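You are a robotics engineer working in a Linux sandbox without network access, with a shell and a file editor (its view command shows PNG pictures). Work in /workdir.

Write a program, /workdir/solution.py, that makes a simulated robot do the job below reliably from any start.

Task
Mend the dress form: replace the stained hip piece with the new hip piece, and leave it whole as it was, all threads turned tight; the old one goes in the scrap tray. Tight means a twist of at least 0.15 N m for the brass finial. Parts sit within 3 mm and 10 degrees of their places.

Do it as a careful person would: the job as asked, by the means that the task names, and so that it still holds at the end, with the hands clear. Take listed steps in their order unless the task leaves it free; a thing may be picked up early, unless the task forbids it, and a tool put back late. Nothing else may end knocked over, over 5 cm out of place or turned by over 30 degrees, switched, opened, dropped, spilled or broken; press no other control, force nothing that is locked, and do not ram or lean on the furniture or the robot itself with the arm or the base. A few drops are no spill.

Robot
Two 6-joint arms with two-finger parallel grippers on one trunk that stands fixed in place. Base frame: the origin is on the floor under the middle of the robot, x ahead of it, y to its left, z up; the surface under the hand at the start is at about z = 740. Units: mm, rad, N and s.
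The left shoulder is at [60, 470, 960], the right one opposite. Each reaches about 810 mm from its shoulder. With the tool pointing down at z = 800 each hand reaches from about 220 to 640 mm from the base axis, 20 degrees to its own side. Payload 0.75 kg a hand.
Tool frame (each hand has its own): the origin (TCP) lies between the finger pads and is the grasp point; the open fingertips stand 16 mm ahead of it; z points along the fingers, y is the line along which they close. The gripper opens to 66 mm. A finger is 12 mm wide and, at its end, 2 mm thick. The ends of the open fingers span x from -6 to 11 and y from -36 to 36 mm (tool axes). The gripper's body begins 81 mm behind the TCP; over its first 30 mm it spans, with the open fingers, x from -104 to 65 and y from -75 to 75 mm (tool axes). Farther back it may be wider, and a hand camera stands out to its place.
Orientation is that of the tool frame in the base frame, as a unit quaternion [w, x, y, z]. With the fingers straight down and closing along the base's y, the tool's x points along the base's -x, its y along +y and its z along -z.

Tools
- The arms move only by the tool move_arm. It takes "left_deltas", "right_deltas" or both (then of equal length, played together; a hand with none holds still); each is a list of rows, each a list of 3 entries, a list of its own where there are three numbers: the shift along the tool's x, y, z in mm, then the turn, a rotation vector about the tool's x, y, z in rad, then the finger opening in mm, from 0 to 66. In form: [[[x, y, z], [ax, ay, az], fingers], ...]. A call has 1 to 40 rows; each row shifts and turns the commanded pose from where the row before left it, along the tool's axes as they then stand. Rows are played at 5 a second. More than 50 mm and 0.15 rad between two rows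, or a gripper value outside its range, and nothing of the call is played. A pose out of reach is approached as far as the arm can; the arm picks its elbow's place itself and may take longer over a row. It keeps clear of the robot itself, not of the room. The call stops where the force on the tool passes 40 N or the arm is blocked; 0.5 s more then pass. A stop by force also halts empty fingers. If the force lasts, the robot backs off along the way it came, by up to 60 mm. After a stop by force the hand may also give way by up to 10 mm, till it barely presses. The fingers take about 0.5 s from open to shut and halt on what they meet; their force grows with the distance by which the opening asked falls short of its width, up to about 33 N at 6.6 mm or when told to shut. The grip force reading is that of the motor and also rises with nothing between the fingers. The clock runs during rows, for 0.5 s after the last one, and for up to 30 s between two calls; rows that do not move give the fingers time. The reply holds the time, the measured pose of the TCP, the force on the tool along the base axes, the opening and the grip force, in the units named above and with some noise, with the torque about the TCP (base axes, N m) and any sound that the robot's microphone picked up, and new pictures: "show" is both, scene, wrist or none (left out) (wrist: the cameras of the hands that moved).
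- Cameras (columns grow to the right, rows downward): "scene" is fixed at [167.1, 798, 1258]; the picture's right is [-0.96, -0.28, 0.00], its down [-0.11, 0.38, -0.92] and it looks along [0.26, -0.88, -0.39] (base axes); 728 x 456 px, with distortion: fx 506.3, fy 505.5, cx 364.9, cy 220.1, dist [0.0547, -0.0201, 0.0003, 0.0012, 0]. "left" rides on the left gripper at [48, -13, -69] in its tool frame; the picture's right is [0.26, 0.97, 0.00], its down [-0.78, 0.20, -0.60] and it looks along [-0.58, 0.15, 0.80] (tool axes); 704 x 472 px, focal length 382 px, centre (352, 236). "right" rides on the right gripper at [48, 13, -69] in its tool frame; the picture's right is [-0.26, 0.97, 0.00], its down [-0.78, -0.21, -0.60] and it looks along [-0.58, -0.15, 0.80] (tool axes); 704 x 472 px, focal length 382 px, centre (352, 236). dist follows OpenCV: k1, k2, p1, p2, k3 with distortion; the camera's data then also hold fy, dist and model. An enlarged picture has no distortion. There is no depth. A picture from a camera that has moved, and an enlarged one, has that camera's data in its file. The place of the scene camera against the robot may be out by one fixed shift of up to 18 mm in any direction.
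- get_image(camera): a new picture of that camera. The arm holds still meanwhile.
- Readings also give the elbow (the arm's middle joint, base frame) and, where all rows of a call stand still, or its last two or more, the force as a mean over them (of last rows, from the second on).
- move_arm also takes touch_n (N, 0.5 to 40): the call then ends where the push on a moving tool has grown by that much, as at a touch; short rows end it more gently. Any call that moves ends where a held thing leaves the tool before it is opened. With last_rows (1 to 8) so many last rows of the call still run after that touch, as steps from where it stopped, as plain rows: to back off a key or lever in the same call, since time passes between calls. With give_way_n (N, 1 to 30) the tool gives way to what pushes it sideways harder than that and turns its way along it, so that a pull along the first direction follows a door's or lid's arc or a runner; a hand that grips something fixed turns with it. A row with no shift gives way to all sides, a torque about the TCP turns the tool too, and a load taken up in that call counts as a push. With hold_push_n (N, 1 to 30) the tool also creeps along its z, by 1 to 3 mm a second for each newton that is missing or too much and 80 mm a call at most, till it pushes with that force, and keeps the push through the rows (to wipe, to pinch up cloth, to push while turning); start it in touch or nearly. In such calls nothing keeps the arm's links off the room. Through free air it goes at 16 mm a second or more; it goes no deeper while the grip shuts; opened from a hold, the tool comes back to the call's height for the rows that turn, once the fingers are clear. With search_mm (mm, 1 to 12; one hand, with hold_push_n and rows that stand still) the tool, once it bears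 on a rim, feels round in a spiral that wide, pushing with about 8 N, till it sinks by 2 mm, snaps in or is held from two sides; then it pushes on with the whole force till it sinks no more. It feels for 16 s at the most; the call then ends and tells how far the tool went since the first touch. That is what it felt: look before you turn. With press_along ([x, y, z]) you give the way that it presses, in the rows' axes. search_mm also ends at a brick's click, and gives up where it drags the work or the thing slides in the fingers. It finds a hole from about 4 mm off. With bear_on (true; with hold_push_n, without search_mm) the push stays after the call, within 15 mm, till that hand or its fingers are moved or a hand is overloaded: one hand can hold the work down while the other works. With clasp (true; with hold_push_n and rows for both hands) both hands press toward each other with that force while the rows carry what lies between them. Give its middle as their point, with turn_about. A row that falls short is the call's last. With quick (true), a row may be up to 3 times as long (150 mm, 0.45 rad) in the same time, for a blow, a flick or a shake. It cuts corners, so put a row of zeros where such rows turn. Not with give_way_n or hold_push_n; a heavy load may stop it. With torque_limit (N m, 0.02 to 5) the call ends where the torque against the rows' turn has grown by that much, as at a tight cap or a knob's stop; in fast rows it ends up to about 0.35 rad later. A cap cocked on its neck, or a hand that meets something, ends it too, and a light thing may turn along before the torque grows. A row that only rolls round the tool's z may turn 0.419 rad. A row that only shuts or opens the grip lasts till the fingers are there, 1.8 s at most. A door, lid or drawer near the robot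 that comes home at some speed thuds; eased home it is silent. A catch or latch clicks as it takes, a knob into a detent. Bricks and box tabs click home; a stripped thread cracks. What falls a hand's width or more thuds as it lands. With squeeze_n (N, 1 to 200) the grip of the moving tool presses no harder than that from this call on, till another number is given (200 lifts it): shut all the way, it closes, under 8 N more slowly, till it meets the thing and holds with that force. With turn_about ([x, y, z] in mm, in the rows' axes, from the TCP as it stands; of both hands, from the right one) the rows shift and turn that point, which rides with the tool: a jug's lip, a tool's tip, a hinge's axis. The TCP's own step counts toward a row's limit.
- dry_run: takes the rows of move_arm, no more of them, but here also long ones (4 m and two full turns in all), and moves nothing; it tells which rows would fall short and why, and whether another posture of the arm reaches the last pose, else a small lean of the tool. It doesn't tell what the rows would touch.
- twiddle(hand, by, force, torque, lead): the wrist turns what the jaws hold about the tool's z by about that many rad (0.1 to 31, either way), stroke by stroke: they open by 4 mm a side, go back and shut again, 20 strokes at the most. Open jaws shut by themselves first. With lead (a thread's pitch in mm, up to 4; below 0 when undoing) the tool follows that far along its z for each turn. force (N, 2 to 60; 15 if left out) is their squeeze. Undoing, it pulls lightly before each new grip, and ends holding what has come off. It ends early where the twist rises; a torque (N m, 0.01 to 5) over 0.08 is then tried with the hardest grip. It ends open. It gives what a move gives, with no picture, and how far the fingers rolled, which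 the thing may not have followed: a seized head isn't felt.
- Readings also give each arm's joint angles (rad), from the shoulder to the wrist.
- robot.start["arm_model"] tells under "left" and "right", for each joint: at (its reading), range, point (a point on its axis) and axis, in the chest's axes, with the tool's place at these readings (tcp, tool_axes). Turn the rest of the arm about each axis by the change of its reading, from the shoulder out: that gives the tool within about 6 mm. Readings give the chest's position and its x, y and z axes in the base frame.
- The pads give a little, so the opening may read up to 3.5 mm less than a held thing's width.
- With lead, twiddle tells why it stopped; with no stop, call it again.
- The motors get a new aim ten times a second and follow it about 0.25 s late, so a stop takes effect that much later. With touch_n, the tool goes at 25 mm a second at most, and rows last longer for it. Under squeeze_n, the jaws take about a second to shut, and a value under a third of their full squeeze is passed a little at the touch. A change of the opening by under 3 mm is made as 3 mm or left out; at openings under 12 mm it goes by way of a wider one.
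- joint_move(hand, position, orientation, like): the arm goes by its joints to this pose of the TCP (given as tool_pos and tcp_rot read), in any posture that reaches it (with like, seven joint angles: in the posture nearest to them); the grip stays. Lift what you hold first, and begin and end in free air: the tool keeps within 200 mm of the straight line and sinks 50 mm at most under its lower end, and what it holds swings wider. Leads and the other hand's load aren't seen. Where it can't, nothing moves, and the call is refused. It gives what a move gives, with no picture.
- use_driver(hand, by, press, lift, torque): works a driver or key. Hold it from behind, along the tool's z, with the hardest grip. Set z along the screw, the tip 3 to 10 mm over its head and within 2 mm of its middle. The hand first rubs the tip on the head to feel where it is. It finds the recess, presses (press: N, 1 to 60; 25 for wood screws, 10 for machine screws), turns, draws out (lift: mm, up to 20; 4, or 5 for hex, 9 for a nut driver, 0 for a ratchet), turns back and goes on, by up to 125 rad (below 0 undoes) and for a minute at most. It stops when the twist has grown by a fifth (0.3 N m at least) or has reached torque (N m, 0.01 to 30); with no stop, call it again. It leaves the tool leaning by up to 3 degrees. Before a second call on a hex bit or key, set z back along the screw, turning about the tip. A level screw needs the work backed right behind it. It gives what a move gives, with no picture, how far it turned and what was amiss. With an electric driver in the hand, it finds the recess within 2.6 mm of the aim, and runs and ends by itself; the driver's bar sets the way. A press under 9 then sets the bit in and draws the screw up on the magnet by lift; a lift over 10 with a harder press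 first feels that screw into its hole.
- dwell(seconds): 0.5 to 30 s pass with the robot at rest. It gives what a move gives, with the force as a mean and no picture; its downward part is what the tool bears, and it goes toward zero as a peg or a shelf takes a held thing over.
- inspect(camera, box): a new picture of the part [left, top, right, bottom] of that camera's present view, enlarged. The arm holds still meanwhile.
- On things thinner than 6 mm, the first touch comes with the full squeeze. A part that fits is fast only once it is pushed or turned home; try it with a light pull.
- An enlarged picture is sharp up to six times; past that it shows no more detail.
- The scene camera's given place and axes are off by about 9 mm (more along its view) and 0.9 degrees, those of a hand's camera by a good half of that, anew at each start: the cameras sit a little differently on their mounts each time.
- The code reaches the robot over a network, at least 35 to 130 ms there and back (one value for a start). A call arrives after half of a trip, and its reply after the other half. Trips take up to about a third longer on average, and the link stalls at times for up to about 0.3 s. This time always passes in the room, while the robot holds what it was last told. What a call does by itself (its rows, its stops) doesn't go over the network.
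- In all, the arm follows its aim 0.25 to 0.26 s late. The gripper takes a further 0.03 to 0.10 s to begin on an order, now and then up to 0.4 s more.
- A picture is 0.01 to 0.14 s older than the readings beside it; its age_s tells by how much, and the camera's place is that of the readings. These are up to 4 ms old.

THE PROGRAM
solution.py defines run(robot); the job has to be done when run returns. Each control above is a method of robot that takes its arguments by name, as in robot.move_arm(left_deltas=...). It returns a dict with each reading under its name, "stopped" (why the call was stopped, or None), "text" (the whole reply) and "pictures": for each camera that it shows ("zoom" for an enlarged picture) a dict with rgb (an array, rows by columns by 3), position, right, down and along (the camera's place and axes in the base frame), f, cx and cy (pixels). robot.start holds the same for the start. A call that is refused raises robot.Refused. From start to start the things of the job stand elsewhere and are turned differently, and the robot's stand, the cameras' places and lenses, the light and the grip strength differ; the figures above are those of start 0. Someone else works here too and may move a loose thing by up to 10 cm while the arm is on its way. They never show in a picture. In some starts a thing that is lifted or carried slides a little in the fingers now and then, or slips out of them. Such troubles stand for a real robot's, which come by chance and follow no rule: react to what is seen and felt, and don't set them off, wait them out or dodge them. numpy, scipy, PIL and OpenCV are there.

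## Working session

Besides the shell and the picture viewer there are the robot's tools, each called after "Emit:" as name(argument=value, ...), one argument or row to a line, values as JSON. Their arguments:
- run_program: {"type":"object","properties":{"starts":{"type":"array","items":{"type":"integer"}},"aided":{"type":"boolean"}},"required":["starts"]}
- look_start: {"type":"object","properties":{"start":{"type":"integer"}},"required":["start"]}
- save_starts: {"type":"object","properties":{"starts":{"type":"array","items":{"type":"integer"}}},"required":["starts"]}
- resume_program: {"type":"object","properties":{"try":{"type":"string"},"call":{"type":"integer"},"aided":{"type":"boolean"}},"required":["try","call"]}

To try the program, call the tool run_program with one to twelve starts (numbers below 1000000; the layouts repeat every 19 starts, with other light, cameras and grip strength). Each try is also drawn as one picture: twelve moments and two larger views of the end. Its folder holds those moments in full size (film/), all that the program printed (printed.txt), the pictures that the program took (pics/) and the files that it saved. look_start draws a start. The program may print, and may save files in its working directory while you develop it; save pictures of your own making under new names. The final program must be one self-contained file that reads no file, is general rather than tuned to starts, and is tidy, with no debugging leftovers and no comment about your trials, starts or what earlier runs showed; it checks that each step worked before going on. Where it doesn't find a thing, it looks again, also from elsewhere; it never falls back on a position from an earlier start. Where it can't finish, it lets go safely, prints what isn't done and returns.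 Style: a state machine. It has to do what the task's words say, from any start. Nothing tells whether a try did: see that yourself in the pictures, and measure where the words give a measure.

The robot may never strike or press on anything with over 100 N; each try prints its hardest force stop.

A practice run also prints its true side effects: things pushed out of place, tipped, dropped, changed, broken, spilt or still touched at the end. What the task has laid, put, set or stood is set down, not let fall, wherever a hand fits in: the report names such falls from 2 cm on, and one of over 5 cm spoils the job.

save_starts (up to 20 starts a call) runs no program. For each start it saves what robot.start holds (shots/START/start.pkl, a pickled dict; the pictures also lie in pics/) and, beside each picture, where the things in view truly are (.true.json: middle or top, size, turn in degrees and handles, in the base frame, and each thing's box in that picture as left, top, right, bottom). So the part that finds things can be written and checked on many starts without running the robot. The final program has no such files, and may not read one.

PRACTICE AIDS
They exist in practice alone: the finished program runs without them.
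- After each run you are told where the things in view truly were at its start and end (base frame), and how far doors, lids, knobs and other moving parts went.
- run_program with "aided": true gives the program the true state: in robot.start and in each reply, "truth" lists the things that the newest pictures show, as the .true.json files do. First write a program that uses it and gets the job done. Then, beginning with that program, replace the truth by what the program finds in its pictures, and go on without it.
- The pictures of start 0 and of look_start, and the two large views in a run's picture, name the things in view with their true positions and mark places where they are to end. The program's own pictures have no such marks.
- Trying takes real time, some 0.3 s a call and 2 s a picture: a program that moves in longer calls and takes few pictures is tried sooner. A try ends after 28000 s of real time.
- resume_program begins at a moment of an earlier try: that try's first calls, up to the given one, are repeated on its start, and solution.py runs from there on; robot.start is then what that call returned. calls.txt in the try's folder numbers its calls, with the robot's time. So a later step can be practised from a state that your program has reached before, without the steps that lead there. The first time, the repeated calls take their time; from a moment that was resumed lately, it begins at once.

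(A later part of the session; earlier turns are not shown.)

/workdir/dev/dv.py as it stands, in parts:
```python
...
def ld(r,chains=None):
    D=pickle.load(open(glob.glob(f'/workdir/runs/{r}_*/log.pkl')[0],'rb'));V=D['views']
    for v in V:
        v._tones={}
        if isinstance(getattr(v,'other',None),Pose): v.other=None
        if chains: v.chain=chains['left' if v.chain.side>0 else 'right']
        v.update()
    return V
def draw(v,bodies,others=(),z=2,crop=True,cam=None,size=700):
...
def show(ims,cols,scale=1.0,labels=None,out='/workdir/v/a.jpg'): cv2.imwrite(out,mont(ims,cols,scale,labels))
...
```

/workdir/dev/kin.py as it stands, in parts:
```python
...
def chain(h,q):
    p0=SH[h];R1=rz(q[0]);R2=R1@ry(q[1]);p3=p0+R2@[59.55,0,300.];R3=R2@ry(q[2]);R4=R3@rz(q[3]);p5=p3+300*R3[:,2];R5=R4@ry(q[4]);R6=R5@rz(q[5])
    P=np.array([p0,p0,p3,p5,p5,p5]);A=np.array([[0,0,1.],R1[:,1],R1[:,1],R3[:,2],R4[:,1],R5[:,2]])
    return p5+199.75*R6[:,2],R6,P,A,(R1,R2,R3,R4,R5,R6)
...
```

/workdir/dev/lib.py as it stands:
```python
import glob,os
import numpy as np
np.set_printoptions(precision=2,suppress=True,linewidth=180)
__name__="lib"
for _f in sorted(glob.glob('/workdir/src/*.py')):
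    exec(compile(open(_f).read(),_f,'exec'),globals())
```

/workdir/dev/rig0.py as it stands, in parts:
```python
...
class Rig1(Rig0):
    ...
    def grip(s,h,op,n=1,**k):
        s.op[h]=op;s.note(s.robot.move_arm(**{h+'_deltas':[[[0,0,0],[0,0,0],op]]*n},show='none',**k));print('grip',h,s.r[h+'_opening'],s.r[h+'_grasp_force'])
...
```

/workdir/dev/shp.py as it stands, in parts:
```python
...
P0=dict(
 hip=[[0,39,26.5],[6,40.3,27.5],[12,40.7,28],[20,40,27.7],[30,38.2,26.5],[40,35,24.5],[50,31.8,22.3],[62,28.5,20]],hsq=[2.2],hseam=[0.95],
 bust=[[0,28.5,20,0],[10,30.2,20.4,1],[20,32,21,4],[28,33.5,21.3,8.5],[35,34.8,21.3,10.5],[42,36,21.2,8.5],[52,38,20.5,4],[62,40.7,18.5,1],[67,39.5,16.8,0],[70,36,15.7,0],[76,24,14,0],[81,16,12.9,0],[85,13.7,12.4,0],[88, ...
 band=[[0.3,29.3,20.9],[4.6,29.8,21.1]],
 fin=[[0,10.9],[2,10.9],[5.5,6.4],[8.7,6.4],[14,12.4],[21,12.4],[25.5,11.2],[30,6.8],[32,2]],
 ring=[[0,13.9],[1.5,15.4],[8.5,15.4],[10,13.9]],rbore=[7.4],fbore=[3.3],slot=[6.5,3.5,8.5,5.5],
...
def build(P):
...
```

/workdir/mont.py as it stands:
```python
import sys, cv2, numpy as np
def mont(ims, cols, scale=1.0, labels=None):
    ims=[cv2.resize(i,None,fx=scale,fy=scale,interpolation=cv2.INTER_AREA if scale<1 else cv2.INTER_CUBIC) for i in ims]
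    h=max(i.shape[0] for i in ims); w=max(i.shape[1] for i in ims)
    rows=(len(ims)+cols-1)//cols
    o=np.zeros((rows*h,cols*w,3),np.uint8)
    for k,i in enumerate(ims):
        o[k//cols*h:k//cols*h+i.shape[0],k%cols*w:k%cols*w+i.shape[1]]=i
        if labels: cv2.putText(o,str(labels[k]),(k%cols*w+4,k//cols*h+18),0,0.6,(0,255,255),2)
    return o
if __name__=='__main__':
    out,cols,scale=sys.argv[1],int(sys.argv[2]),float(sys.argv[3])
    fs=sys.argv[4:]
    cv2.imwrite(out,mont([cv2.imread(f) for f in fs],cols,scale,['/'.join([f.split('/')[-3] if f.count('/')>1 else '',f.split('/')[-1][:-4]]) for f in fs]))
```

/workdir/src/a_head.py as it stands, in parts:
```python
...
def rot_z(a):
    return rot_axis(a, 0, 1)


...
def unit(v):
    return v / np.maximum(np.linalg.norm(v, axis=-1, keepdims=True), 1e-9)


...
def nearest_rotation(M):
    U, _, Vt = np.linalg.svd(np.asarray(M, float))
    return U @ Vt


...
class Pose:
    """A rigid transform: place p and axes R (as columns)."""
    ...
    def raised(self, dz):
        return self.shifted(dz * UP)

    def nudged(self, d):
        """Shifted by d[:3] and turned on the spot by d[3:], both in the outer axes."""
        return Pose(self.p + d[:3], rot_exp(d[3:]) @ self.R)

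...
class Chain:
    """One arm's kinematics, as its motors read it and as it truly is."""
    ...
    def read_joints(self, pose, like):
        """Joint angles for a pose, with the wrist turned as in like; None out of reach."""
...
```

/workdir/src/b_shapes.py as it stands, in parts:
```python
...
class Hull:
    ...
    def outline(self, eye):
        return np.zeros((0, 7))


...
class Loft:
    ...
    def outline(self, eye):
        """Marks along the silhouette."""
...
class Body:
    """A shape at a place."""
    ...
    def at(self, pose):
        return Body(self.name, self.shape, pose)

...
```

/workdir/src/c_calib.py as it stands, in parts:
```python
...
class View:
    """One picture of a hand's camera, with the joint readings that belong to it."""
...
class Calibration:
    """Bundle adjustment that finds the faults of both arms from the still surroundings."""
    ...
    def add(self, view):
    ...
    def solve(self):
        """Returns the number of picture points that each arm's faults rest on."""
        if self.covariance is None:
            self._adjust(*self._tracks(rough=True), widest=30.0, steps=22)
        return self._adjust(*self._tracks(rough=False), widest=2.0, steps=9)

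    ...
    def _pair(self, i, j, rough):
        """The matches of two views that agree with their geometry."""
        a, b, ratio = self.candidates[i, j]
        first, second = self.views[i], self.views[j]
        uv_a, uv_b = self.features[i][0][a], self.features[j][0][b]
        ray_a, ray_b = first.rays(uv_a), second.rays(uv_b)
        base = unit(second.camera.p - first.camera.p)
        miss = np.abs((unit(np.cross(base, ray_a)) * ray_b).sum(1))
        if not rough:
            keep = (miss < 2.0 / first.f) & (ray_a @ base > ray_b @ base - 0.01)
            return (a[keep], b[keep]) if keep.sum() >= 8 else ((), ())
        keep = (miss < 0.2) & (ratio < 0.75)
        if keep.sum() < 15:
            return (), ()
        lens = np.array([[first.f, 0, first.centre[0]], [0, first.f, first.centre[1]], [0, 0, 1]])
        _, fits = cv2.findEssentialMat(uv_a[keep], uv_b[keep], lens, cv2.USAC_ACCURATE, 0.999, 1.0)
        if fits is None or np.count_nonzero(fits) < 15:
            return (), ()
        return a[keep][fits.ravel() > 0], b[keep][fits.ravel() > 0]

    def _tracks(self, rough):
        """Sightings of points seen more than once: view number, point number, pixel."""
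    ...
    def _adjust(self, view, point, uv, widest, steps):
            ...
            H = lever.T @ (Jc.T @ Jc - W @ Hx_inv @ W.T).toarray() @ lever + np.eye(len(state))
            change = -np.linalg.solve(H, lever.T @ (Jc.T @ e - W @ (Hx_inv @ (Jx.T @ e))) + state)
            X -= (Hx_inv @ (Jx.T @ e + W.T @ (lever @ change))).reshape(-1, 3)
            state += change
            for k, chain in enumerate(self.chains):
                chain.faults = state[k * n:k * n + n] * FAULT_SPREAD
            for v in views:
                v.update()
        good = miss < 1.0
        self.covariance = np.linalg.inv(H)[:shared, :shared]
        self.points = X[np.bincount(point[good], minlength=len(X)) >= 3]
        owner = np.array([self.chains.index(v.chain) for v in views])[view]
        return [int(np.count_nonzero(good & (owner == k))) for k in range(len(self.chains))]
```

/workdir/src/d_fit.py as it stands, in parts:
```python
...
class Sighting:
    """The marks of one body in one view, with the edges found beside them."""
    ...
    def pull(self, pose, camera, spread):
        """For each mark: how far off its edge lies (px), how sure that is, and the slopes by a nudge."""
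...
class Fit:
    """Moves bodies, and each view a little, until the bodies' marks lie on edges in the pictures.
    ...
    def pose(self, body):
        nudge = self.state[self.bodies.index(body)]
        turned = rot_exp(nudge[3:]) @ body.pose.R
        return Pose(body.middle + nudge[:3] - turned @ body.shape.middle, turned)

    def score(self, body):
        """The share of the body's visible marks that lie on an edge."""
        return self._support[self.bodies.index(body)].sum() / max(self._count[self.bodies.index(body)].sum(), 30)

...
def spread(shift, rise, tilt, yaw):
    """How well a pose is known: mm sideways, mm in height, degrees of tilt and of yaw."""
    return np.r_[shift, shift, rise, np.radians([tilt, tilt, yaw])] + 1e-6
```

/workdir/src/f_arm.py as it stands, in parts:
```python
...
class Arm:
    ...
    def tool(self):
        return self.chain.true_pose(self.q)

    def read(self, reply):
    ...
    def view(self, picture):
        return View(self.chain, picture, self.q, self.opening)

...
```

View /workdir/v/a.jpg

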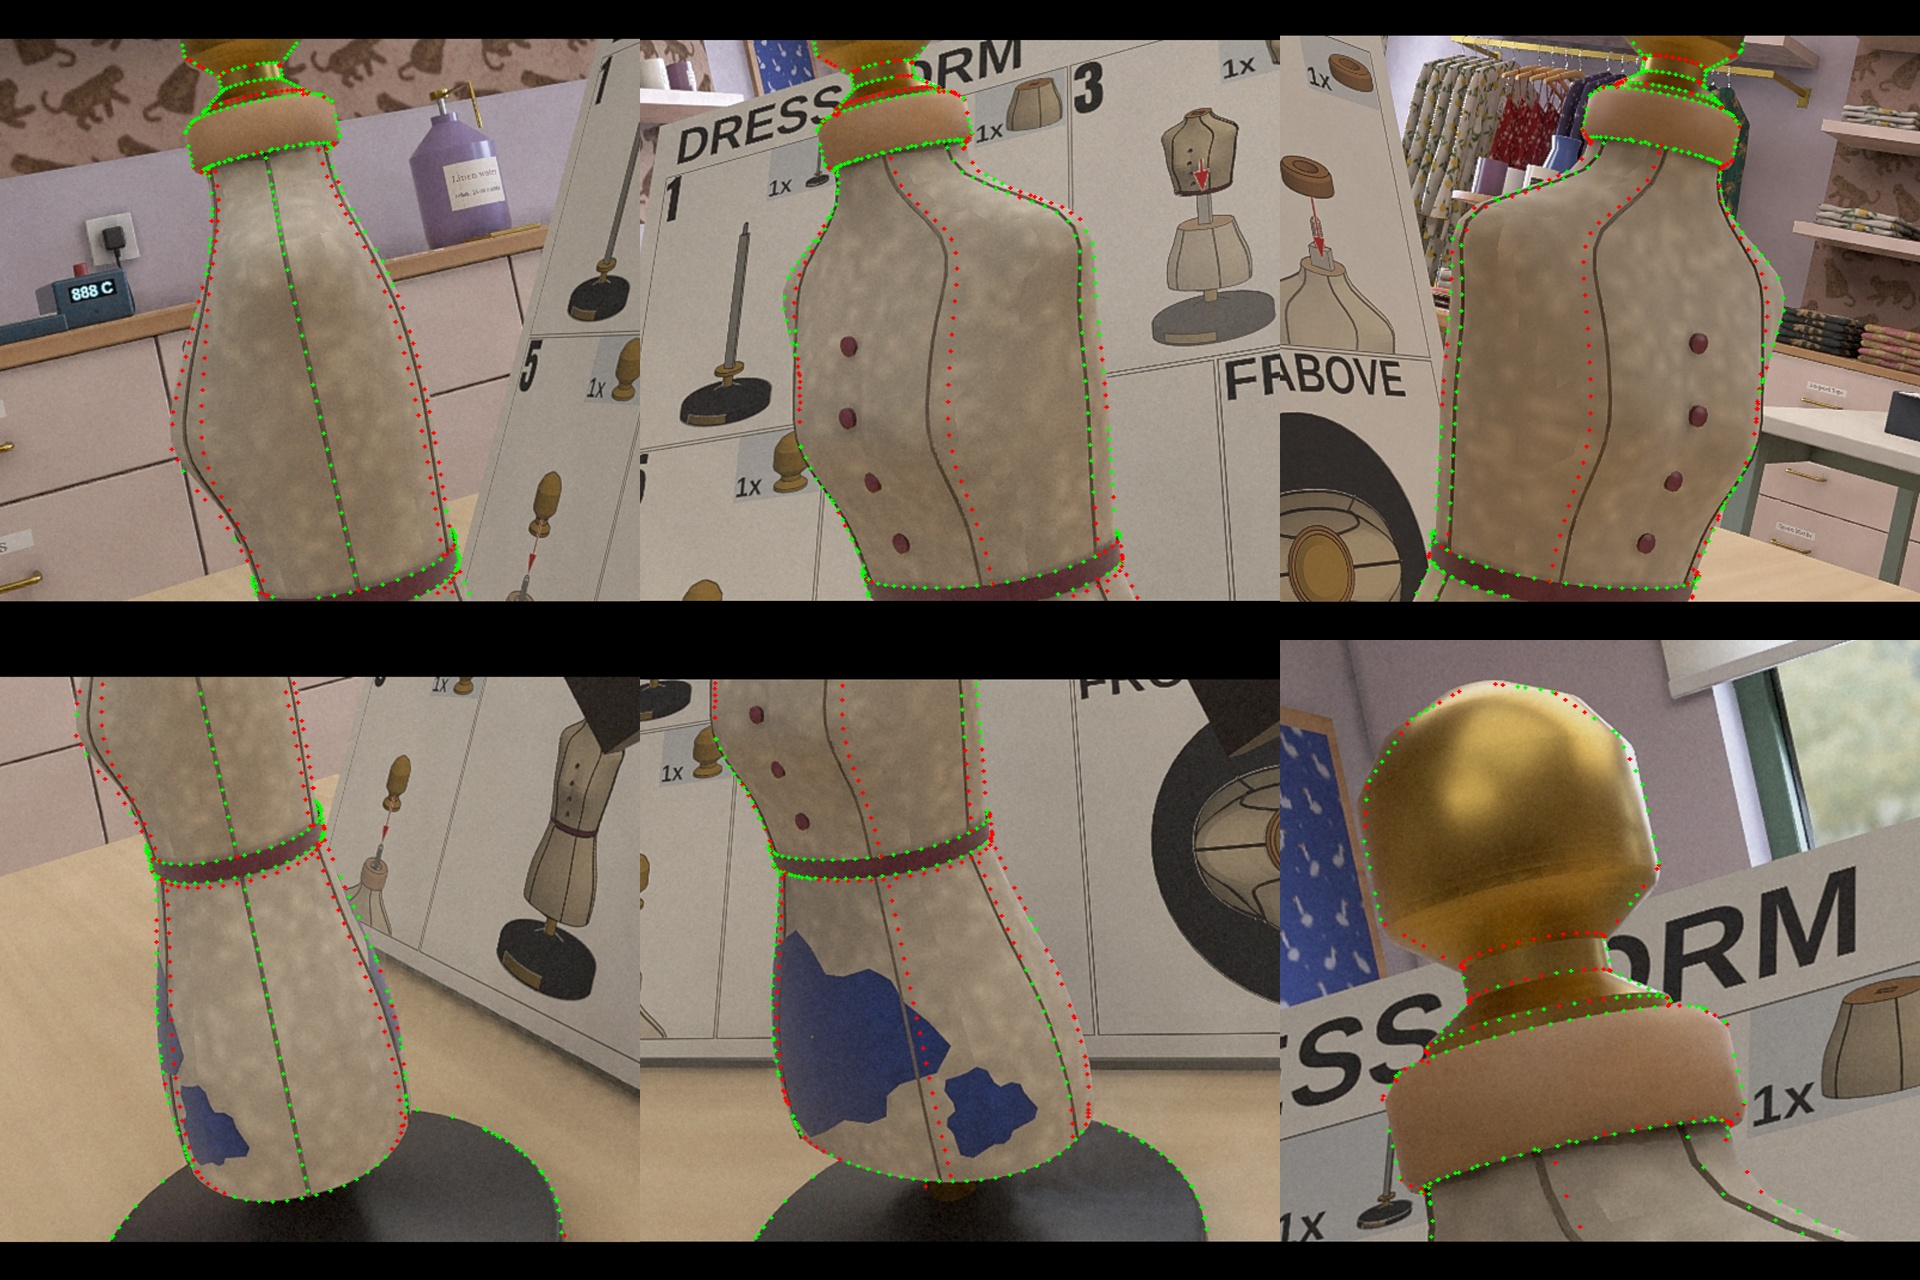

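```bash
cd /workdir; cat dev/t_cal.py; cat > dev/t_cal2.py <<'EOF'
from dv import *
s0=pickle.load(open('shots/0/start.pkl','rb'))
f0=pickle.load(open('dev/faults0.pkl','rb'))
ch={h:Chain(h,s0) for h in HANDS}
for h in ch: ch[h].faults=f0[h].copy()
VV=[]
for r in ('007','008','012','013','014','016'):
    for i,v in enumerate(ld(r,ch)):
        if abs(v.f-382)<1 and not any(np.abs(v.q-w.q).max()<0.02 and w.chain is v.chain for w in VV): v.id=f'{r}.{i}';VV.append(v)
print(len(VV))
for v in VV: print(v.id,int(v.chain.side),v.tag,v.q)
EOF
python3 dev/t_cal2.py
```

```text
import sys; sys.path.insert(0,'/workdir/dev')
from lib import *
import pickle,time
S,L=pickle.load(open('runs/003_start0/log.pkl','rb'))
def mkview(ch,h,r):
    pic=r['pictures'][h];R=nearest_rotation(np.transpose([pic['right'],pic['down'],pic['along']]))@ch.mount.R.T
    q=ch.read_joints(Pose(r[h+'_tool_pos'],R),np.array(r[h+'_joint angles'])[[0,1,3,4,5,6]]*ch.signs)
    v=View(ch,pic,q,66);v.finger_mask=cv2.dilate(cv2.morphologyEx((v.rgb.max(2)<70).astype(np.uint8),cv2.MORPH_OPEN,np.ones((25,25))),np.ones((9,9)))>0
    return v
def cal(rs):
    ch={h:Chain(h,S) for h in HANDS};c=Calibration(ch.values())
    t=time.time()
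    for r in rs: c.add(mkview(ch[r['hand']],r['hand'],r))
    n=c.solve();n2=c.solve();print(len(rs),n,n2,round(time.time()-t,1))
    for h in HANDS: f=ch[h].faults;print('  ',np.degrees(f[:6]),f[6:9],np.degrees(f[9:12]),f[12:15],np.degrees(f[15:17]),f[17:])
    return ch,c
ref,c=cal(L[1::2])
X=c.points;t=X[(abs(X[:,2]-740)<6)&(X[:,0]<800)&(abs(X[:,1])<500)];print(len(t),np.percentile(t[:,2],[25,50,75]),np.linalg.lstsq(np.c_[t[:,:2]-[400,0],np.ones(len(t))],t[:,2])[0]*[1000,1000,1])
pickle.dump({h:ref[h].faults for h in HANDS},open('dev/faults0.pkl','wb'))
rng=np.random.default_rng(0)
for n in (6,6,8,8,12,12):
    ch,c=cal([L[i] for i in np.r_[rng.choice(np.arange(1,61),n,False),rng.choice(np.arange(63,123),n,False)]])
    for h,az in (('left',-45),('right',50)):
        for dip in (20,80):
            q=ref[h].joints_for(Pose([420,30*ref[h].side,970],aim(az,dip)));d=ref[h].true_pose(q).to(ch[h].true_pose(q));print('      ',h,d[:3],np.degrees(d[3:]),round(c.doubt(ch[h],q),2))
30
007.0 -1 form [ 0.63  0.35  1.93  1.5   0.54 -1.97]
007.4 -1 form [ 1.29  0.4   1.84  1.74 -0.59 -1.31]
007.8 1 form [-1.19  0.01  2.43  1.65  0.57 -2.23]
007.12 1 form [-0.25  0.03  2.39  1.52 -0.71 -0.96]
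007.16 1 form [-0.08  0.63  1.4   2.15 -1.46 -1.08]
007.20 1 above [-0.72  0.52  0.99  3.04 -1.37  3.02]
007.21 -1 obs [ 0.8   0.31  1.8   1.51  0.3  -1.72]
007.24 1 shut [-0.73  0.74  0.71  3.04 -1.64  3.06]
012.1 -1 hand [ 0.77  0.55  1.35  1.57  0.71 -1.81]
012.2 1 own_finial [-0.27  0.15  2.02 -1.82  1.13  2.18]
012.3 1 finial_down [-0.45  0.41  1.9   0.15  0.49 -0.45]
012.7 1 own_ring [-0.74  0.47  1.19 -0.05  1.13 -0.02]
012.8 1 ring_down [-0.26  0.36  2.01  0.03  0.41 -0.2 ]
013.1 1 obs [-1.05  0.03  2.45 -1.04 -0.55  0.63]
013.3 -1 own_bust [ 0.83  0.83  1.32 -1.3  -0.4   1.09]
013.7 -1 own_bust [ 0.82  0.63  1.22 -2.02 -0.44  1.86]
013.10 1 obs [-0.95  0.29  2.38 -0.49 -1.16  0.18]
013.13 -1 bust_down [ 0.57  0.63  2.26 -0.34 -0.93  0.07]
014.0 1 obs [-1.04  0.04  2.42 -1.2  -0.46  0.78]
014.2 -1 own_hip [ 0.84  0.93  1.28 -1.26 -0.38  1.03]
014.3 -1 own_hip [ 0.83  0.62  1.14 -2.3  -0.51  2.13]
014.8 -1 tray [ 0.41  0.18  2.63  2.89  0.26 -3.01]
016.1 1 neww [-0.41 -0.02  2.32 -0.33  0.92  2.02]
016.3 1 neww [-0.32 -0.32  2.67 -0.55  0.66  1.41]
016.5 1 neww [-0.76 -0.04  2.32 -0.07  0.97 -0.1 ]
016.7 1 neww [-0.79  0.03  2.15 -0.05  0.98 -2.83]
016.9 1 neww [-0.6   0.15  2.05 -0.15  1.1   2.75]
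016.11 1 neww [-0.42  0.3   1.99 -0.33  1.22  2.64]
016.13 1 neww [-1.01  0.18  2.05  0.13  1.12 -2.53]
016.16 1 arm [-0.34 -0.2   2.15 -1.25  1.2   1.81]
```

```bash
cd /workdir; cat > dev/t_cal2.py <<'EOF'
from dv import *
s0=pickle.load(open('shots/0/start.pkl','rb'))
f0=pickle.load(open('dev/faults0.pkl','rb'))
ch={h:Chain(h,s0) for h in HANDS}
for h in ch: ch[h].faults=f0[h].copy()
VV=[]
for r in ('007','008','012','013','014','016'):
    for i,v in enumerate(ld(r,ch)):
        if abs(v.f-382)<1 and not any(np.abs(v.q-w.q).max()<0.02 and w.chain is v.chain for w in VV): v.id=f'{r}.{i}';VV.append(v)
S,L=pickle.load(open('runs/003_start0/log.pkl','rb'))
def mkview(ch,h,r):
    pic=r['pictures'][h];R=nearest_rotation(np.transpose([pic['right'],pic['down'],pic['along']]))@ch.mount.R.T
    q=ch.read_joints(Pose(r[h+'_tool_pos'],R),np.array(r[h+'_joint angles'])[[0,1,3,4,5,6]]*ch.signs)
    v=View(ch,pic,q,66);v.id='003';return v
VV+=[mkview(ch[r['hand']],r['hand'],r) for r in L[1::4]]
del L
import inspect,lib
src=open('src/c_calib.py').read().replace("        good = miss < 1.0\n","        good = miss < 1.0\n        self.st=state[shared:].reshape(-1,6)*self.POSE_NOISE;self.cnt=np.bincount(view[good],minlength=len(views));self.rms=np.sqrt((miss[good]**2).mean())\n")
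exec(src)
c=Calibration(ch.values());c.POSE_NOISE=c.POSE_NOISE*float(sys.argv[1])
for v in VV: c.add(v)
c.covariance=0
def tr(tol):
    return c._tracks(False)
s=src
for tol,w in ((6,6),(3,3),(2,2)):
    exec(src.replace("miss < 2.0 / first.f",f"miss < {tol} / first.f"));c.__class__=Calibration
    print(c._adjust(*c._tracks(False),widest=w,steps=10),c.rms)
for h in HANDS: f=ch[h].faults;print('  ',np.degrees(f[:6]),f[6:9],np.degrees(f[9:12]),f[12:15],np.degrees(f[15:17]),f[17:])
for v,s,n in zip(VV,c.st,c.cnt): print(v.id,int(v.chain.side),n,s[:3],np.degrees(s[3:]),v.q)
X=c.points;t=X[(abs(X[:,2]-740)<6)&(X[:,0]<800)&(abs(X[:,1])<500)];print(len(t),np.percentile(t[:,2],[25,50,75]))
pickle.dump({h:ch[h].faults for h in HANDS},open('dev/faults0b.pkl','wb'))
EOF
time python3 dev/t_cal2.py 3
```

```text
[6622, 6053] 0.32045838912373076
[7007, 6383] 0.31216332155087095
[7172, 6503] 0.30900413325430304
   [-1.05 -0.2  -0.13  3.22  0.6   0.33] [-1.68 -3.98  9.39] [0.04 0.16 0.05] [-0.41 -1.76 -0.36] [0.21 0.08] [-0.4  -0.03]
   [ 0.26 -0.06 -0.28 -0.88  1.02  2.12] [-3.5  -0.15 -3.27] [ 0.22 -0.48  0.14] [-0.02  1.99  0.25] [-0.17 -0.08] [-0.45 -0.26]
007.0 -1 595 [ 0.07  0.24 -0.02] [-0.01 -0.    0.03] [ 0.63  0.35  1.93  1.5   0.54 -1.97]
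007.4 -1 479 [ 0.31  0.04 -0.2 ] [-0.02 -0.03  0.02] [ 1.29  0.4   1.84  1.74 -0.59 -1.31]
007.8 1 326 [-0.11 -0.47  0.31] [0.02 0.01 0.06] [-1.19  0.01  2.43  1.65  0.57 -2.23]
007.12 1 340 [-0.3  -0.21  0.13] [-0.01 -0.04  0.02] [-0.25  0.03  2.39  1.52 -0.71 -0.96]
007.16 1 380 [-0.11 -0.21 -0.26] [-0.02  0.01 -0.05] [-0.08  0.63  1.4   2.15 -1.46 -1.08]
007.20 1 181 [ 0.06 -0.28 -0.02] [0.01 0.06 0.05] [-0.72  0.52  0.99  3.04 -1.37  3.02]
007.21 -1 497 [0.49 0.24 0.06] [-0.    0.    0.02] [ 0.8   0.31  1.8   1.51  0.3  -1.72]
007.24 1 127 [ 0.62  0.35 -0.17] [-0.02  0.07  0.  ] [-0.73  0.74  0.71  3.04 -1.64  3.06]
012.1 -1 464 [ 0.13 -0.34 -0.15] [ 0.02 -0.02 -0.01] [ 0.77  0.55  1.35  1.57  0.71 -1.81]
012.2 1 196 [-0.06  0.27  0.08] [ 0.01 -0.02 -0.  ] [-0.27  0.15  2.02 -1.82  1.13  2.18]
012.3 1 36 [-0.07  0.02  0.12] [0.03 0.01 0.03] [-0.45  0.41  1.9   0.15  0.49 -0.45]
012.7 1 105 [-0.16 -0.01 -0.07] [ 0.01 -0.02  0.01] [-0.74  0.47  1.19 -0.05  1.13 -0.02]
012.8 1 10 [-0.24  0.02 -0.12] [-0.02 -0.02 -0.03] [-0.26  0.36  2.01  0.03  0.41 -0.2 ]
013.1 1 347 [ 1.17  0.99 -0.44] [-0.02 -0.05 -0.09] [-1.05  0.03  2.45 -1.04 -0.55  0.63]
013.3 -1 173 [-0.14 -0.07 -0.15] [0.03 0.01 0.02] [ 0.83  0.83  1.32 -1.3  -0.4   1.09]
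013.7 -1 211 [ 0.09 -0.14  0.02] [0.03 0.01 0.03] [ 0.82  0.63  1.22 -2.02 -0.44  1.86]
013.10 1 197 [-0.51 -0.14  0.14] [-0.03 -0.04  0.  ] [-0.95  0.29  2.38 -0.49 -1.16  0.18]
013.13 -1 229 [ 0.03 -0.03  0.24] [0.04 0.   0.02] [ 0.57  0.63  2.26 -0.34 -0.93  0.07]
014.0 1 278 [ 0.62  0.84 -0.6 ] [-0.03 -0.07 -0.08] [-1.04  0.04  2.42 -1.2  -0.46  0.78]
014.2 -1 343 [ 0.04 -0.23  0.07] [ 0.04 -0.   -0.  ] [ 0.84  0.93  1.28 -1.26 -0.38  1.03]
014.3 -1 417 [-0.23 -0.26  0.04] [0.03 0.   0.03] [ 0.83  0.62  1.14 -2.3  -0.51  2.13]
014.8 -1 25 [-0.23  0.1  -0.04] [-0.01 -0.03  0.03] [ 0.41  0.18  2.63  2.89  0.26 -3.01]
016.1 1 0 [0. 0. 0.] [0. 0. 0.] [-0.41 -0.02  2.32 -0.33  0.92  2.02]
016.3 1 55 [ 0.04 -0.26 -0.03] [-0.04  0.   -0.02] [-0.32 -0.32  2.67 -0.55  0.66  1.41]
016.5 1 0 [0. 0. 0.] [0. 0. 0.] [-0.76 -0.04  2.32 -0.07  0.97 -0.1 ]
016.7 1 0 [0. 0. 0.] [0. 0. 0.] [-0.79  0.03  2.15 -0.05  0.98 -2.83]
016.9 1 15 [0.02 0.01 0.02] [ 0.01  0.01 -0.  ] [-0.6   0.15  2.05 -0.15  1.1   2.75]
016.11 1 15 [-0.02 -0.01 -0.02] [-0.01 -0.01  0.  ] [-0.42  0.3   1.99 -0.33  1.22  2.64]
016.13 1 0 [0. 0. 0.] [0. 0. 0.] [-1.01  0.18  2.05  0.13  1.12 -2.53]
016.16 1 347 [ 0.16  0.06 -0.52] [-0.03  0.    0.  ] [-0.34 -0.2   2.15 -1.25  1.2   1.81]
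003 1 345 [-0.1  -0.13  0.09] [-0.04  0.02 -0.05] [-0.21  0.12  2.03 -1.65  0.64 -2.31]
003 1 330 [ 0.09 -0.14  0.23] [ 0.03  0.   -0.01] [-0.28 -0.32  2.12 -0.41  0.77  0.09]
003 1 117 [-0.13  0.07 -0.16] [-0.03 -0.02 -0.01] [-0.41  0.28  1.37 -0.09  1.36 -0.54]
003 1 91 [ 0.07 -0.19  0.11] [-0.02  0.01  0.07] [-1.11 -0.08  2.15  0.4   0.54 -2.58]
003 1 215 [-0.13 -0.1  -0.22] [-0.01 -0.02  0.01] [-0.44  0.08  1.94 -0.07  0.47  1.65]
003 1 366 [-0.09  0.17  0.24] [0.02 0.01 0.03] [-0.79 -0.3   1.99  0.69  1.3  -0.46]
003 1 407 [0.09 0.14 0.03] [ 0.04 -0.01 -0.05] [ 0.17  0.17  2.09 -1.3   1.2   1.28]
003 1 88 [0.15 0.02 0.08] [-0.    0.01  0.02] [-0.83  0.07  1.97  0.04  0.93 -1.05]
003 1 285 [ 0.05 -0.27  0.26] [-0.01  0.02 -0.01] [-0.26  0.07  2.1  -1.67  0.72  0.11]
003 1 191 [-0.24 -0.01  0.05] [0.01 0.01 0.02] [-0.79 -0.02  1.99  0.52  0.75  1.02]
003 1 223 [-0.14 -0.22 -0.09] [ 0.02 -0.01  0.06] [-0.36  0.03  1.57 -0.55  1.3  -0.77]
003 1 220 [-0.49 -0.27  0.15] [-0.    0.04  0.02] [-0.88 -0.02  2.41  1.14  0.75 -0.56]
003 1 243 [-0.28 -0.36  0.23] [0.03 0.04 0.03] [-1.02 -0.37  2.09  0.17  1.12 -0.15]
003 1 322 [0.18 0.12 0.51] [ 0.03  0.01 -0.05] [ 0.29 -0.31  2.16 -1.24  1.41 -0.02]
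003 1 371 [-0.02  0.07  0.2 ] [ 0.03 -0.04 -0.01] [ 0.06 -0.03  1.98 -0.67  1.08  1.58]
003 1 403 [-0.18 -0.12 -0.3 ] [0.01 0.03 0.01] [-1.08 -0.57  2.38  0.58  0.76 -1.18]
003 -1 123 [-0.11  0.04 -0.01] [ 0.01 -0.02  0.03] [ 0.4   0.03  1.8   0.18  1.23 -0.97]
003 -1 101 [-0.16  0.14 -0.07] [-0.01  0.   -0.02] [ 1.07  0.39  1.45 -0.02  1.28  0.96]
003 -1 187 [-0.02 -0.08  0.13] [-0.01 -0.02 -0.01] [ 1.42  0.03  2.17 -1.16  1.17  1.73]
003 -1 82 [-0.13  0.3  -0.1 ] [ 0.01 -0.03 -0.08] [ 0.21 -0.07  2.42  0.56  0.49 -1.33]
003 -1 72 [-0.15  0.01 -0.26] [ 0.02 -0.   -0.01] [ 0.56 -0.28  1.77 -0.05  1.8  -0.67]
003 -1 139 [-0.02 -0.22 -0.13] [-0.04 -0.03  0.01] [ 0.34  0.22  1.16  0.14  1.57 -0.93]
003 -1 501 [0.25 0.23 0.11] [-0.03  0.    0.03] [ 1.   -0.24  2.24  0.01  0.47  0.1 ]
003 -1 48 [-0.1   0.08 -0.06] [ 0.01  0.02 -0.  ] [0.65 0.43 1.28 0.03 1.59 0.01]
003 -1 612 [ 0.07 -0.08  0.07] [-0.02  0.03 -0.  ] [ 0.65  0.07  1.68  0.8   0.91 -0.69]
003 -1 170 [-0.28  0.01 -0.01] [-0.02  0.05  0.  ] [ 1.33  0.59  1.34 -0.45  0.95  0.67]
003 -1 96 [0.22 0.24 0.16] [-0.02 -0.    0.  ] [ 0.48  0.12  1.31  0.17  1.6  -1.49]
003 -1 32 [-0.25 -0.01  0.16] [-0.03 -0.   -0.01] [ 0.5  -0.    1.5   0.04  1.7   0.19]
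003 -1 196 [-0.13 -0.04  0.08] [ 0.   -0.01 -0.04] [ 0.82  0.39  1.43 -0.19  1.07  0.3 ]
003 -1 175 [ 0.16 -0.05  0.  ] [-0.03  0.06  0.01] [ 0.99 -0.21  2.4  -0.52  0.6   0.94]
003 -1 536 [0.09 0.15 0.1 ] [-0.04 -0.   -0.02] [ 1.4   0.65  0.59 -0.5   1.46  0.66]
10 [741.21 741.88 744.5 ]
real	0m16.275s
user	0m28.921s
sys	0m1.190s
```

```bash
cd /workdir; cp dev/faults0b.pkl dev/faults0.pkl
cat > dev/shopt.py <<'EOF'
from shp import *
import copy as cp, os
from scipy.spatial import cKDTree
s0=pickle.load(open('shots/0/start.pkl','rb'));f0=pickle.load(open('dev/faults0.pkl','rb'))
ch={h:Chain(h,s0) for h in HANDS}
for h in ch: ch[h].faults=f0[h]
V={r:ld(r,ch) for r in('007','009','012','013','014','016')}
P=cp.deepcopy(P0);P['hseam']=[1.02];P['bseam']=[1.02]
if os.path.exists('dev/P.pkl'): P=pickle.load(open('dev/P.pkl','rb'))
F=Pose([463,87,741.2],rot_z(np.radians(-110)));F2=Pose([463,85,741.2],rot_z(np.radians(-109)))
Z=dict(stand=0,hip=48,bust=110,ring=198,fin=208)
def form(F,names): return [[n,F.raised(Z[n])] for n in names.split()]
def held(tool,grip,P): return tool@(grip.inv()@P)
v=V['012'];fu=v[2].tool@(Pose([464.5,84,1005],aim(27,70)).inv()@Pose([465,84,983],np.eye(3)))
scenes=[(form(F,'stand hip bust ring fin'),V['007'][:20]),
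 ([['hip',Pose([251.5,280,753],rot_z(np.radians(-70)))]],V['016'][0:14:2]),
 ([['fin',fu]],[v[0],v[2]]),([['ring',Pose([483,349,741],np.eye(3))]],[v[9]]),
 (form(F2,'stand hip bust'),[v[10],V['013'][0],V['013'][1]]),
 (form(F2,'stand hip'),[V['013'][11],V['013'][12],V['014'][0]]),
 ([['bust',Pose([464.3,82.5,995],rot_z(np.radians(-109)))]],V['013'][8:11]),
 ([['hip',Pose([464,83,988],rot_z(np.radians(-109)))]],V['014'][5:7]+[V['014'][3]]),
 (form(F2,'stand'),[V['014'][4],V['014'][7],V['013'][13],V['013'][11]]),
 (form(F2,'stand bust ring')+[['fin',Pose([465,84,983])]],V['009'][7:9]),
 ([['bust',Pose([472,-119,741],rot_z(np.radians(-131)))]],[V['013'][13],V['014'][0],V['014'][4]]),
]
free=[]
def add(k,idx,own,sig): free.append((k,idx,own,sig))
for i in range(len(P['hip'])):
    for j in(1,2): add('hip',(i,j),'hip',1.5)
add('hsq',(0,),'hip',0.3);add('hseam',(0,),'hip',0.1)
for i in range(len(P['bust'])):
    for j in(1,2,3):
        if j<3 or 0<i<8: add('bust',(i,j),'bust',1.5)
    if i>6 and i<len(P['bust'])-1: add('bust',(i,0),'bust',0.7)
add('bsq',(0,),'bust',0.3);add('bseam',(0,),'bust',0.1);add('chest',(0,),'bust',3);add('chest',(1,),'bust',3)
for i in range(2):
    for j in range(3): add('band',(i,j),'bust',0.7)
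for i in range(len(P['fin'])):
    add('fin',(i,1),'fin',1)
    if 0<i<len(P['fin'])-1: add('fin',(i,0),'fin',1)
for i in range(4): add('ring',(i,1),'ring',0.5)
add('ring',(1,0),'ring',0.5);add('ring',(2,0),'ring',0.5);add('rbore',(0,),'ring',0.5);add('fbore',(0,),'fin',0.5)
for j in range(4): add('slot',(j,),'hip bust',0.5)
for i in range(len(P['base'])):
    if i<3: add('base',(i,1),'stand',1)
    if i: add('base',(i,0),'stand',2)
for k in('collar','post','stud'):
    for j in range(3): add(k,(j,),'stand',0.5)
def bump(P,k,idx,d):
    if len(idx)==1: P[k][idx[0]]+=d
    else: P[k][idx[0]][idx[1]]+=d
for it in range(int(sys.argv[1])):
    reach=float(sys.argv[2]) if it==0 else 2.5
    S=build(P);SP=[]
    for k,idx,own,sig in free:
        Q=cp.deepcopy(P);bump(Q,k,idx,0.04*sig);SP.append(build(Q))
    n=len(free);HH=np.eye(n)*1.0;gg=np.zeros(n);out=[];ims=[]
    for bs,vs in scenes:
        B=[Body(nm,S[nm],p) for nm,p in bs]
        f=Fit({b:spread(2,2 if len(B)<2 else 0.4,2 if len(B)<2 else 0.2,2) for b in B},vs,view_spread=1.5,reach=reach)
        for e,b in zip(bs,B):
            if len(B)<2: e[1]=f.pose(b)
        B2=[b.at(f.pose(b)) for b in B];W=[v.nudged(d) for v,d in zip(vs,f.state[len(B):])]
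        out.append(' '.join(f'{b.name} {f.score(b):.2f}' for b in B))
        if it==int(sys.argv[1])-1: ims+=[draw(w,B2,size=500) for w in W];print([(b.name,b.pose.p) for b in B2])
        m=6*(len(B)+len(W));H=np.zeros((n+m,n+m));H[n:,n:]=np.diag(f.spread**-2.);g=np.zeros(n+m);g[n:]=-f.state.ravel()/f.spread**2
        for i,b in enumerate(B2):
            for k,w in enumerate(W):
                s=Sighting(b,w,B2[:i]+B2[i+1:],float(sys.argv[3]))
                if len(s.uv)<3: continue
                gap,wt,pl,sl,_=s.pull(b.pose,w.camera,float(sys.argv[3])/3)
                J=np.zeros((len(gap),n+m));J[:,n+6*i:n+6*i+6]=np.c_[sl,np.cross(pl-b.middle,sl)];o=n+6*(len(B)+k);J[:,o:o+6]=np.c_[-sl,-np.cross(pl-w.camera.p,sl)]
                eye=b.pose.inv()(w.camera.p);tree=None
                for j,(kk,idx,own,sig) in enumerate(free):
                    if b.name not in own: continue
                    sh=SP[j][b.name];mk=np.concatenate([sh.marks,*(x.outline(eye) for x in sh.solids)])
                    key=lambda m:np.c_[m[:,:3],3*m[:,3:6]*m[:,3:6],5*m[:,6]]
                    d,nn=cKDTree(key(mk)).query(key(s.marks));mk=mk[nn]
                    dv=mk[:,:3]-s.marks[:,:3];tt=unit(s.marks[:,3:6]+mk[:,3:6]*np.sign((mk[:,3:6]*s.marks[:,3:6]).sum(1))[:,None]);dv-=tt*(dv*tt).sum(1)[:,None]
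                    x=(dv@b.pose.R.T*sl).sum(1)/0.04
                    J[:,j]=np.where((d<0.6)&(np.abs(x)<s.scale*(30 if 'sq' in kk or 'seam' in kk else 2.5*sig)),x,0)
                H+=(J.T*wt)@J;g+=J.T@(wt*gap)
        K=np.linalg.solve(H[n:,n:],np.c_[H[n:,:n],g[n:]]);HH+=H[:n,:n]-H[:n,n:]@K[:,:n];gg+=g[:n]-H[:n,n:]@K[:,n]
    d=np.linalg.solve(HH+3*np.eye(n),gg)*1.3
    for (k,idx,own,sig),x in zip(free,d): bump(P,k,idx,x*sig)
    print(it,round(np.abs(d).max(),2),' | '.join(out),flush=True)
pickle.dump(P,open('dev/P.pkl','wb'))
for k in P: print(k,np.round(P[k],2).tolist())
pickle.dump(ims,open('/tmp/ims.pkl','wb'));show(ims[20:],7,0.56,[str(i) for i in range(20,len(ims))])
EOF
time python3 dev/shopt.py 4 6 1.5
```

```text
0 1.18 stand 0.79 hip 0.44 bust 0.56 ring 0.60 fin 0.42 | hip 0.48 | fin 0.67 | ring 0.74 | stand 0.53 hip 0.49 bust 0.57 | stand 0.53 hip 0.47 | bust 0.48 | hip 0.52 | stand 0.47 | stand 0.62 bust 0.38 ring 0.63 fin 0.50 | bust 0.57
1 0.47 stand 0.84 hip 0.65 bust 0.68 ring 0.61 fin 0.56 | hip 0.73 | fin 0.66 | ring 0.77 | stand 0.49 hip 0.55 bust 0.68 | stand 0.55 hip 0.65 | bust 0.64 | hip 0.69 | stand 0.55 | stand 0.65 bust 0.45 ring 0.63 fin 0.60 | bust 0.66
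2 0.37 stand 0.84 hip 0.67 bust 0.70 ring 0.62 fin 0.56 | hip 0.80 | fin 0.69 | ring 0.75 | stand 0.51 hip 0.54 bust 0.67 | stand 0.56 hip 0.65 | bust 0.64 | hip 0.72 | stand 0.59 | stand 0.62 bust 0.46 ring 0.65 fin 0.61 | bust 0.67
[('stand', array([462.74,  86.42, 742.12])), ('hip', array([462.67,  86.47, 789.19])), ('bust', array([462.45,  86.58, 850.99])), ('ring', array([462.29,  86.82, 938.93])), ('fin', array([462.2 ,  86.72, 949.01]))]
[('hip', array([252.03, 280.53, 752.09]))]
[('fin', array([ 434.27,  149.73, 1049.15]))]
[('ring', array([483.62, 348.67, 740.95]))]
[('stand', array([463.03,  85.42, 741.31])), ('hip', array([463.2 ,  85.12, 789.35])), ('bust', array([463.06,  85.06, 850.97]))]
[('stand', array([463.58,  85.04, 741.34])), ('hip', array([463.37,  84.46, 789.08]))]
[('bust', array([465.4 ,  82.74, 994.41]))]
[('hip', array([463.94,  83.1 , 989.2 ]))]
[('stand', array([464.  ,  85.  , 741.43]))]
[('stand', array([462.66,  84.87, 741.37])), ('bust', array([462.34,  83.91, 850.95])), ('ring', array([462.92,  84.16, 939.09])), ('fin', array([464.14,  84.19, 983.28]))]
[('bust', array([ 471.31, -119.36,  741.44]))]
3 0.45 stand 0.84 hip 0.67 bust 0.70 ring 0.63 fin 0.54 | hip 0.81 | fin 0.69 | ring 0.75 | stand 0.54 hip 0.53 bust 0.67 | stand 0.56 hip 0.65 | bust 0.64 | hip 0.72 | stand 0.60 | stand 0.60 bust 0.47 ring 0.66 fin 0.59 | bust 0.67
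hip [[0.0, 40.1, 27.54], [6.0, 40.61, 28.05], [12.0, 40.86, 28.34], [20.0, 40.22, 28.04], [30.0, 38.27, 26.65], [40.0, 34.45, 24.11], [50.0, 31.01, 21.86], [62.0, 27.53, 19.99]]
hsq [2.26]
hseam [1.02]
bust [[0.0, 28.02, 20.61, 0.0], [10.0, 29.58, 20.41, 0.45], [20.0, 31.56, 20.98, 2.33], [28.0, 33.37, 21.52, 6.59], [35.0, 35.0, 21.68, 9.82], [42.0, 35.95, 21.58, 8.86], [52.0, 37.47, 20.72, 4.69], [62.26, 40.58, 18.24, 0.9], [66.9, 39.8, 16.86, 0.0], [70.36, 36.56, 15.67, 0.0], [76.39, 24.35, 13.94, 0.0], [80.96, 16.55, 13.03, 0.0], [84.91, 13.82, 12.76, 0.0], [88.0, 13.19, 13.02, 0.0]]
bsq [2.27]
bseam [1.02]
chest [13.64, 12.07]
band [[0.57, 28.19, 20.48], [5.02, 29.0, 21.0]]
fin [[0.0, 11.05], [1.75, 10.89], [4.71, 6.28], [7.96, 5.79], [12.27, 12.08], [21.4, 12.31], [25.0, 11.68], [29.52, 7.53], [32.0, 1.92]]
ring [[0.0, 14.38], [1.25, 15.47], [8.19, 15.34], [10.0, 14.11]]
rbore [7.45]
fbore [3.2]
slot [6.39, 3.4, 8.42, 5.42]
base [[0.0, 55.58], [14.46, 55.8], [15.34, 54.56], [21.52, 20.0], [28.29, 6.0]]
collar [43.67, 17.82, 5.76]
post [5.84, 2.91, 206.5]
stud [2.6, 219.56, 1.97]
plate [0.3, 3.0, 10.0]
real	0m18.893s
user	0m29.684s
sys	0m0.515s
```

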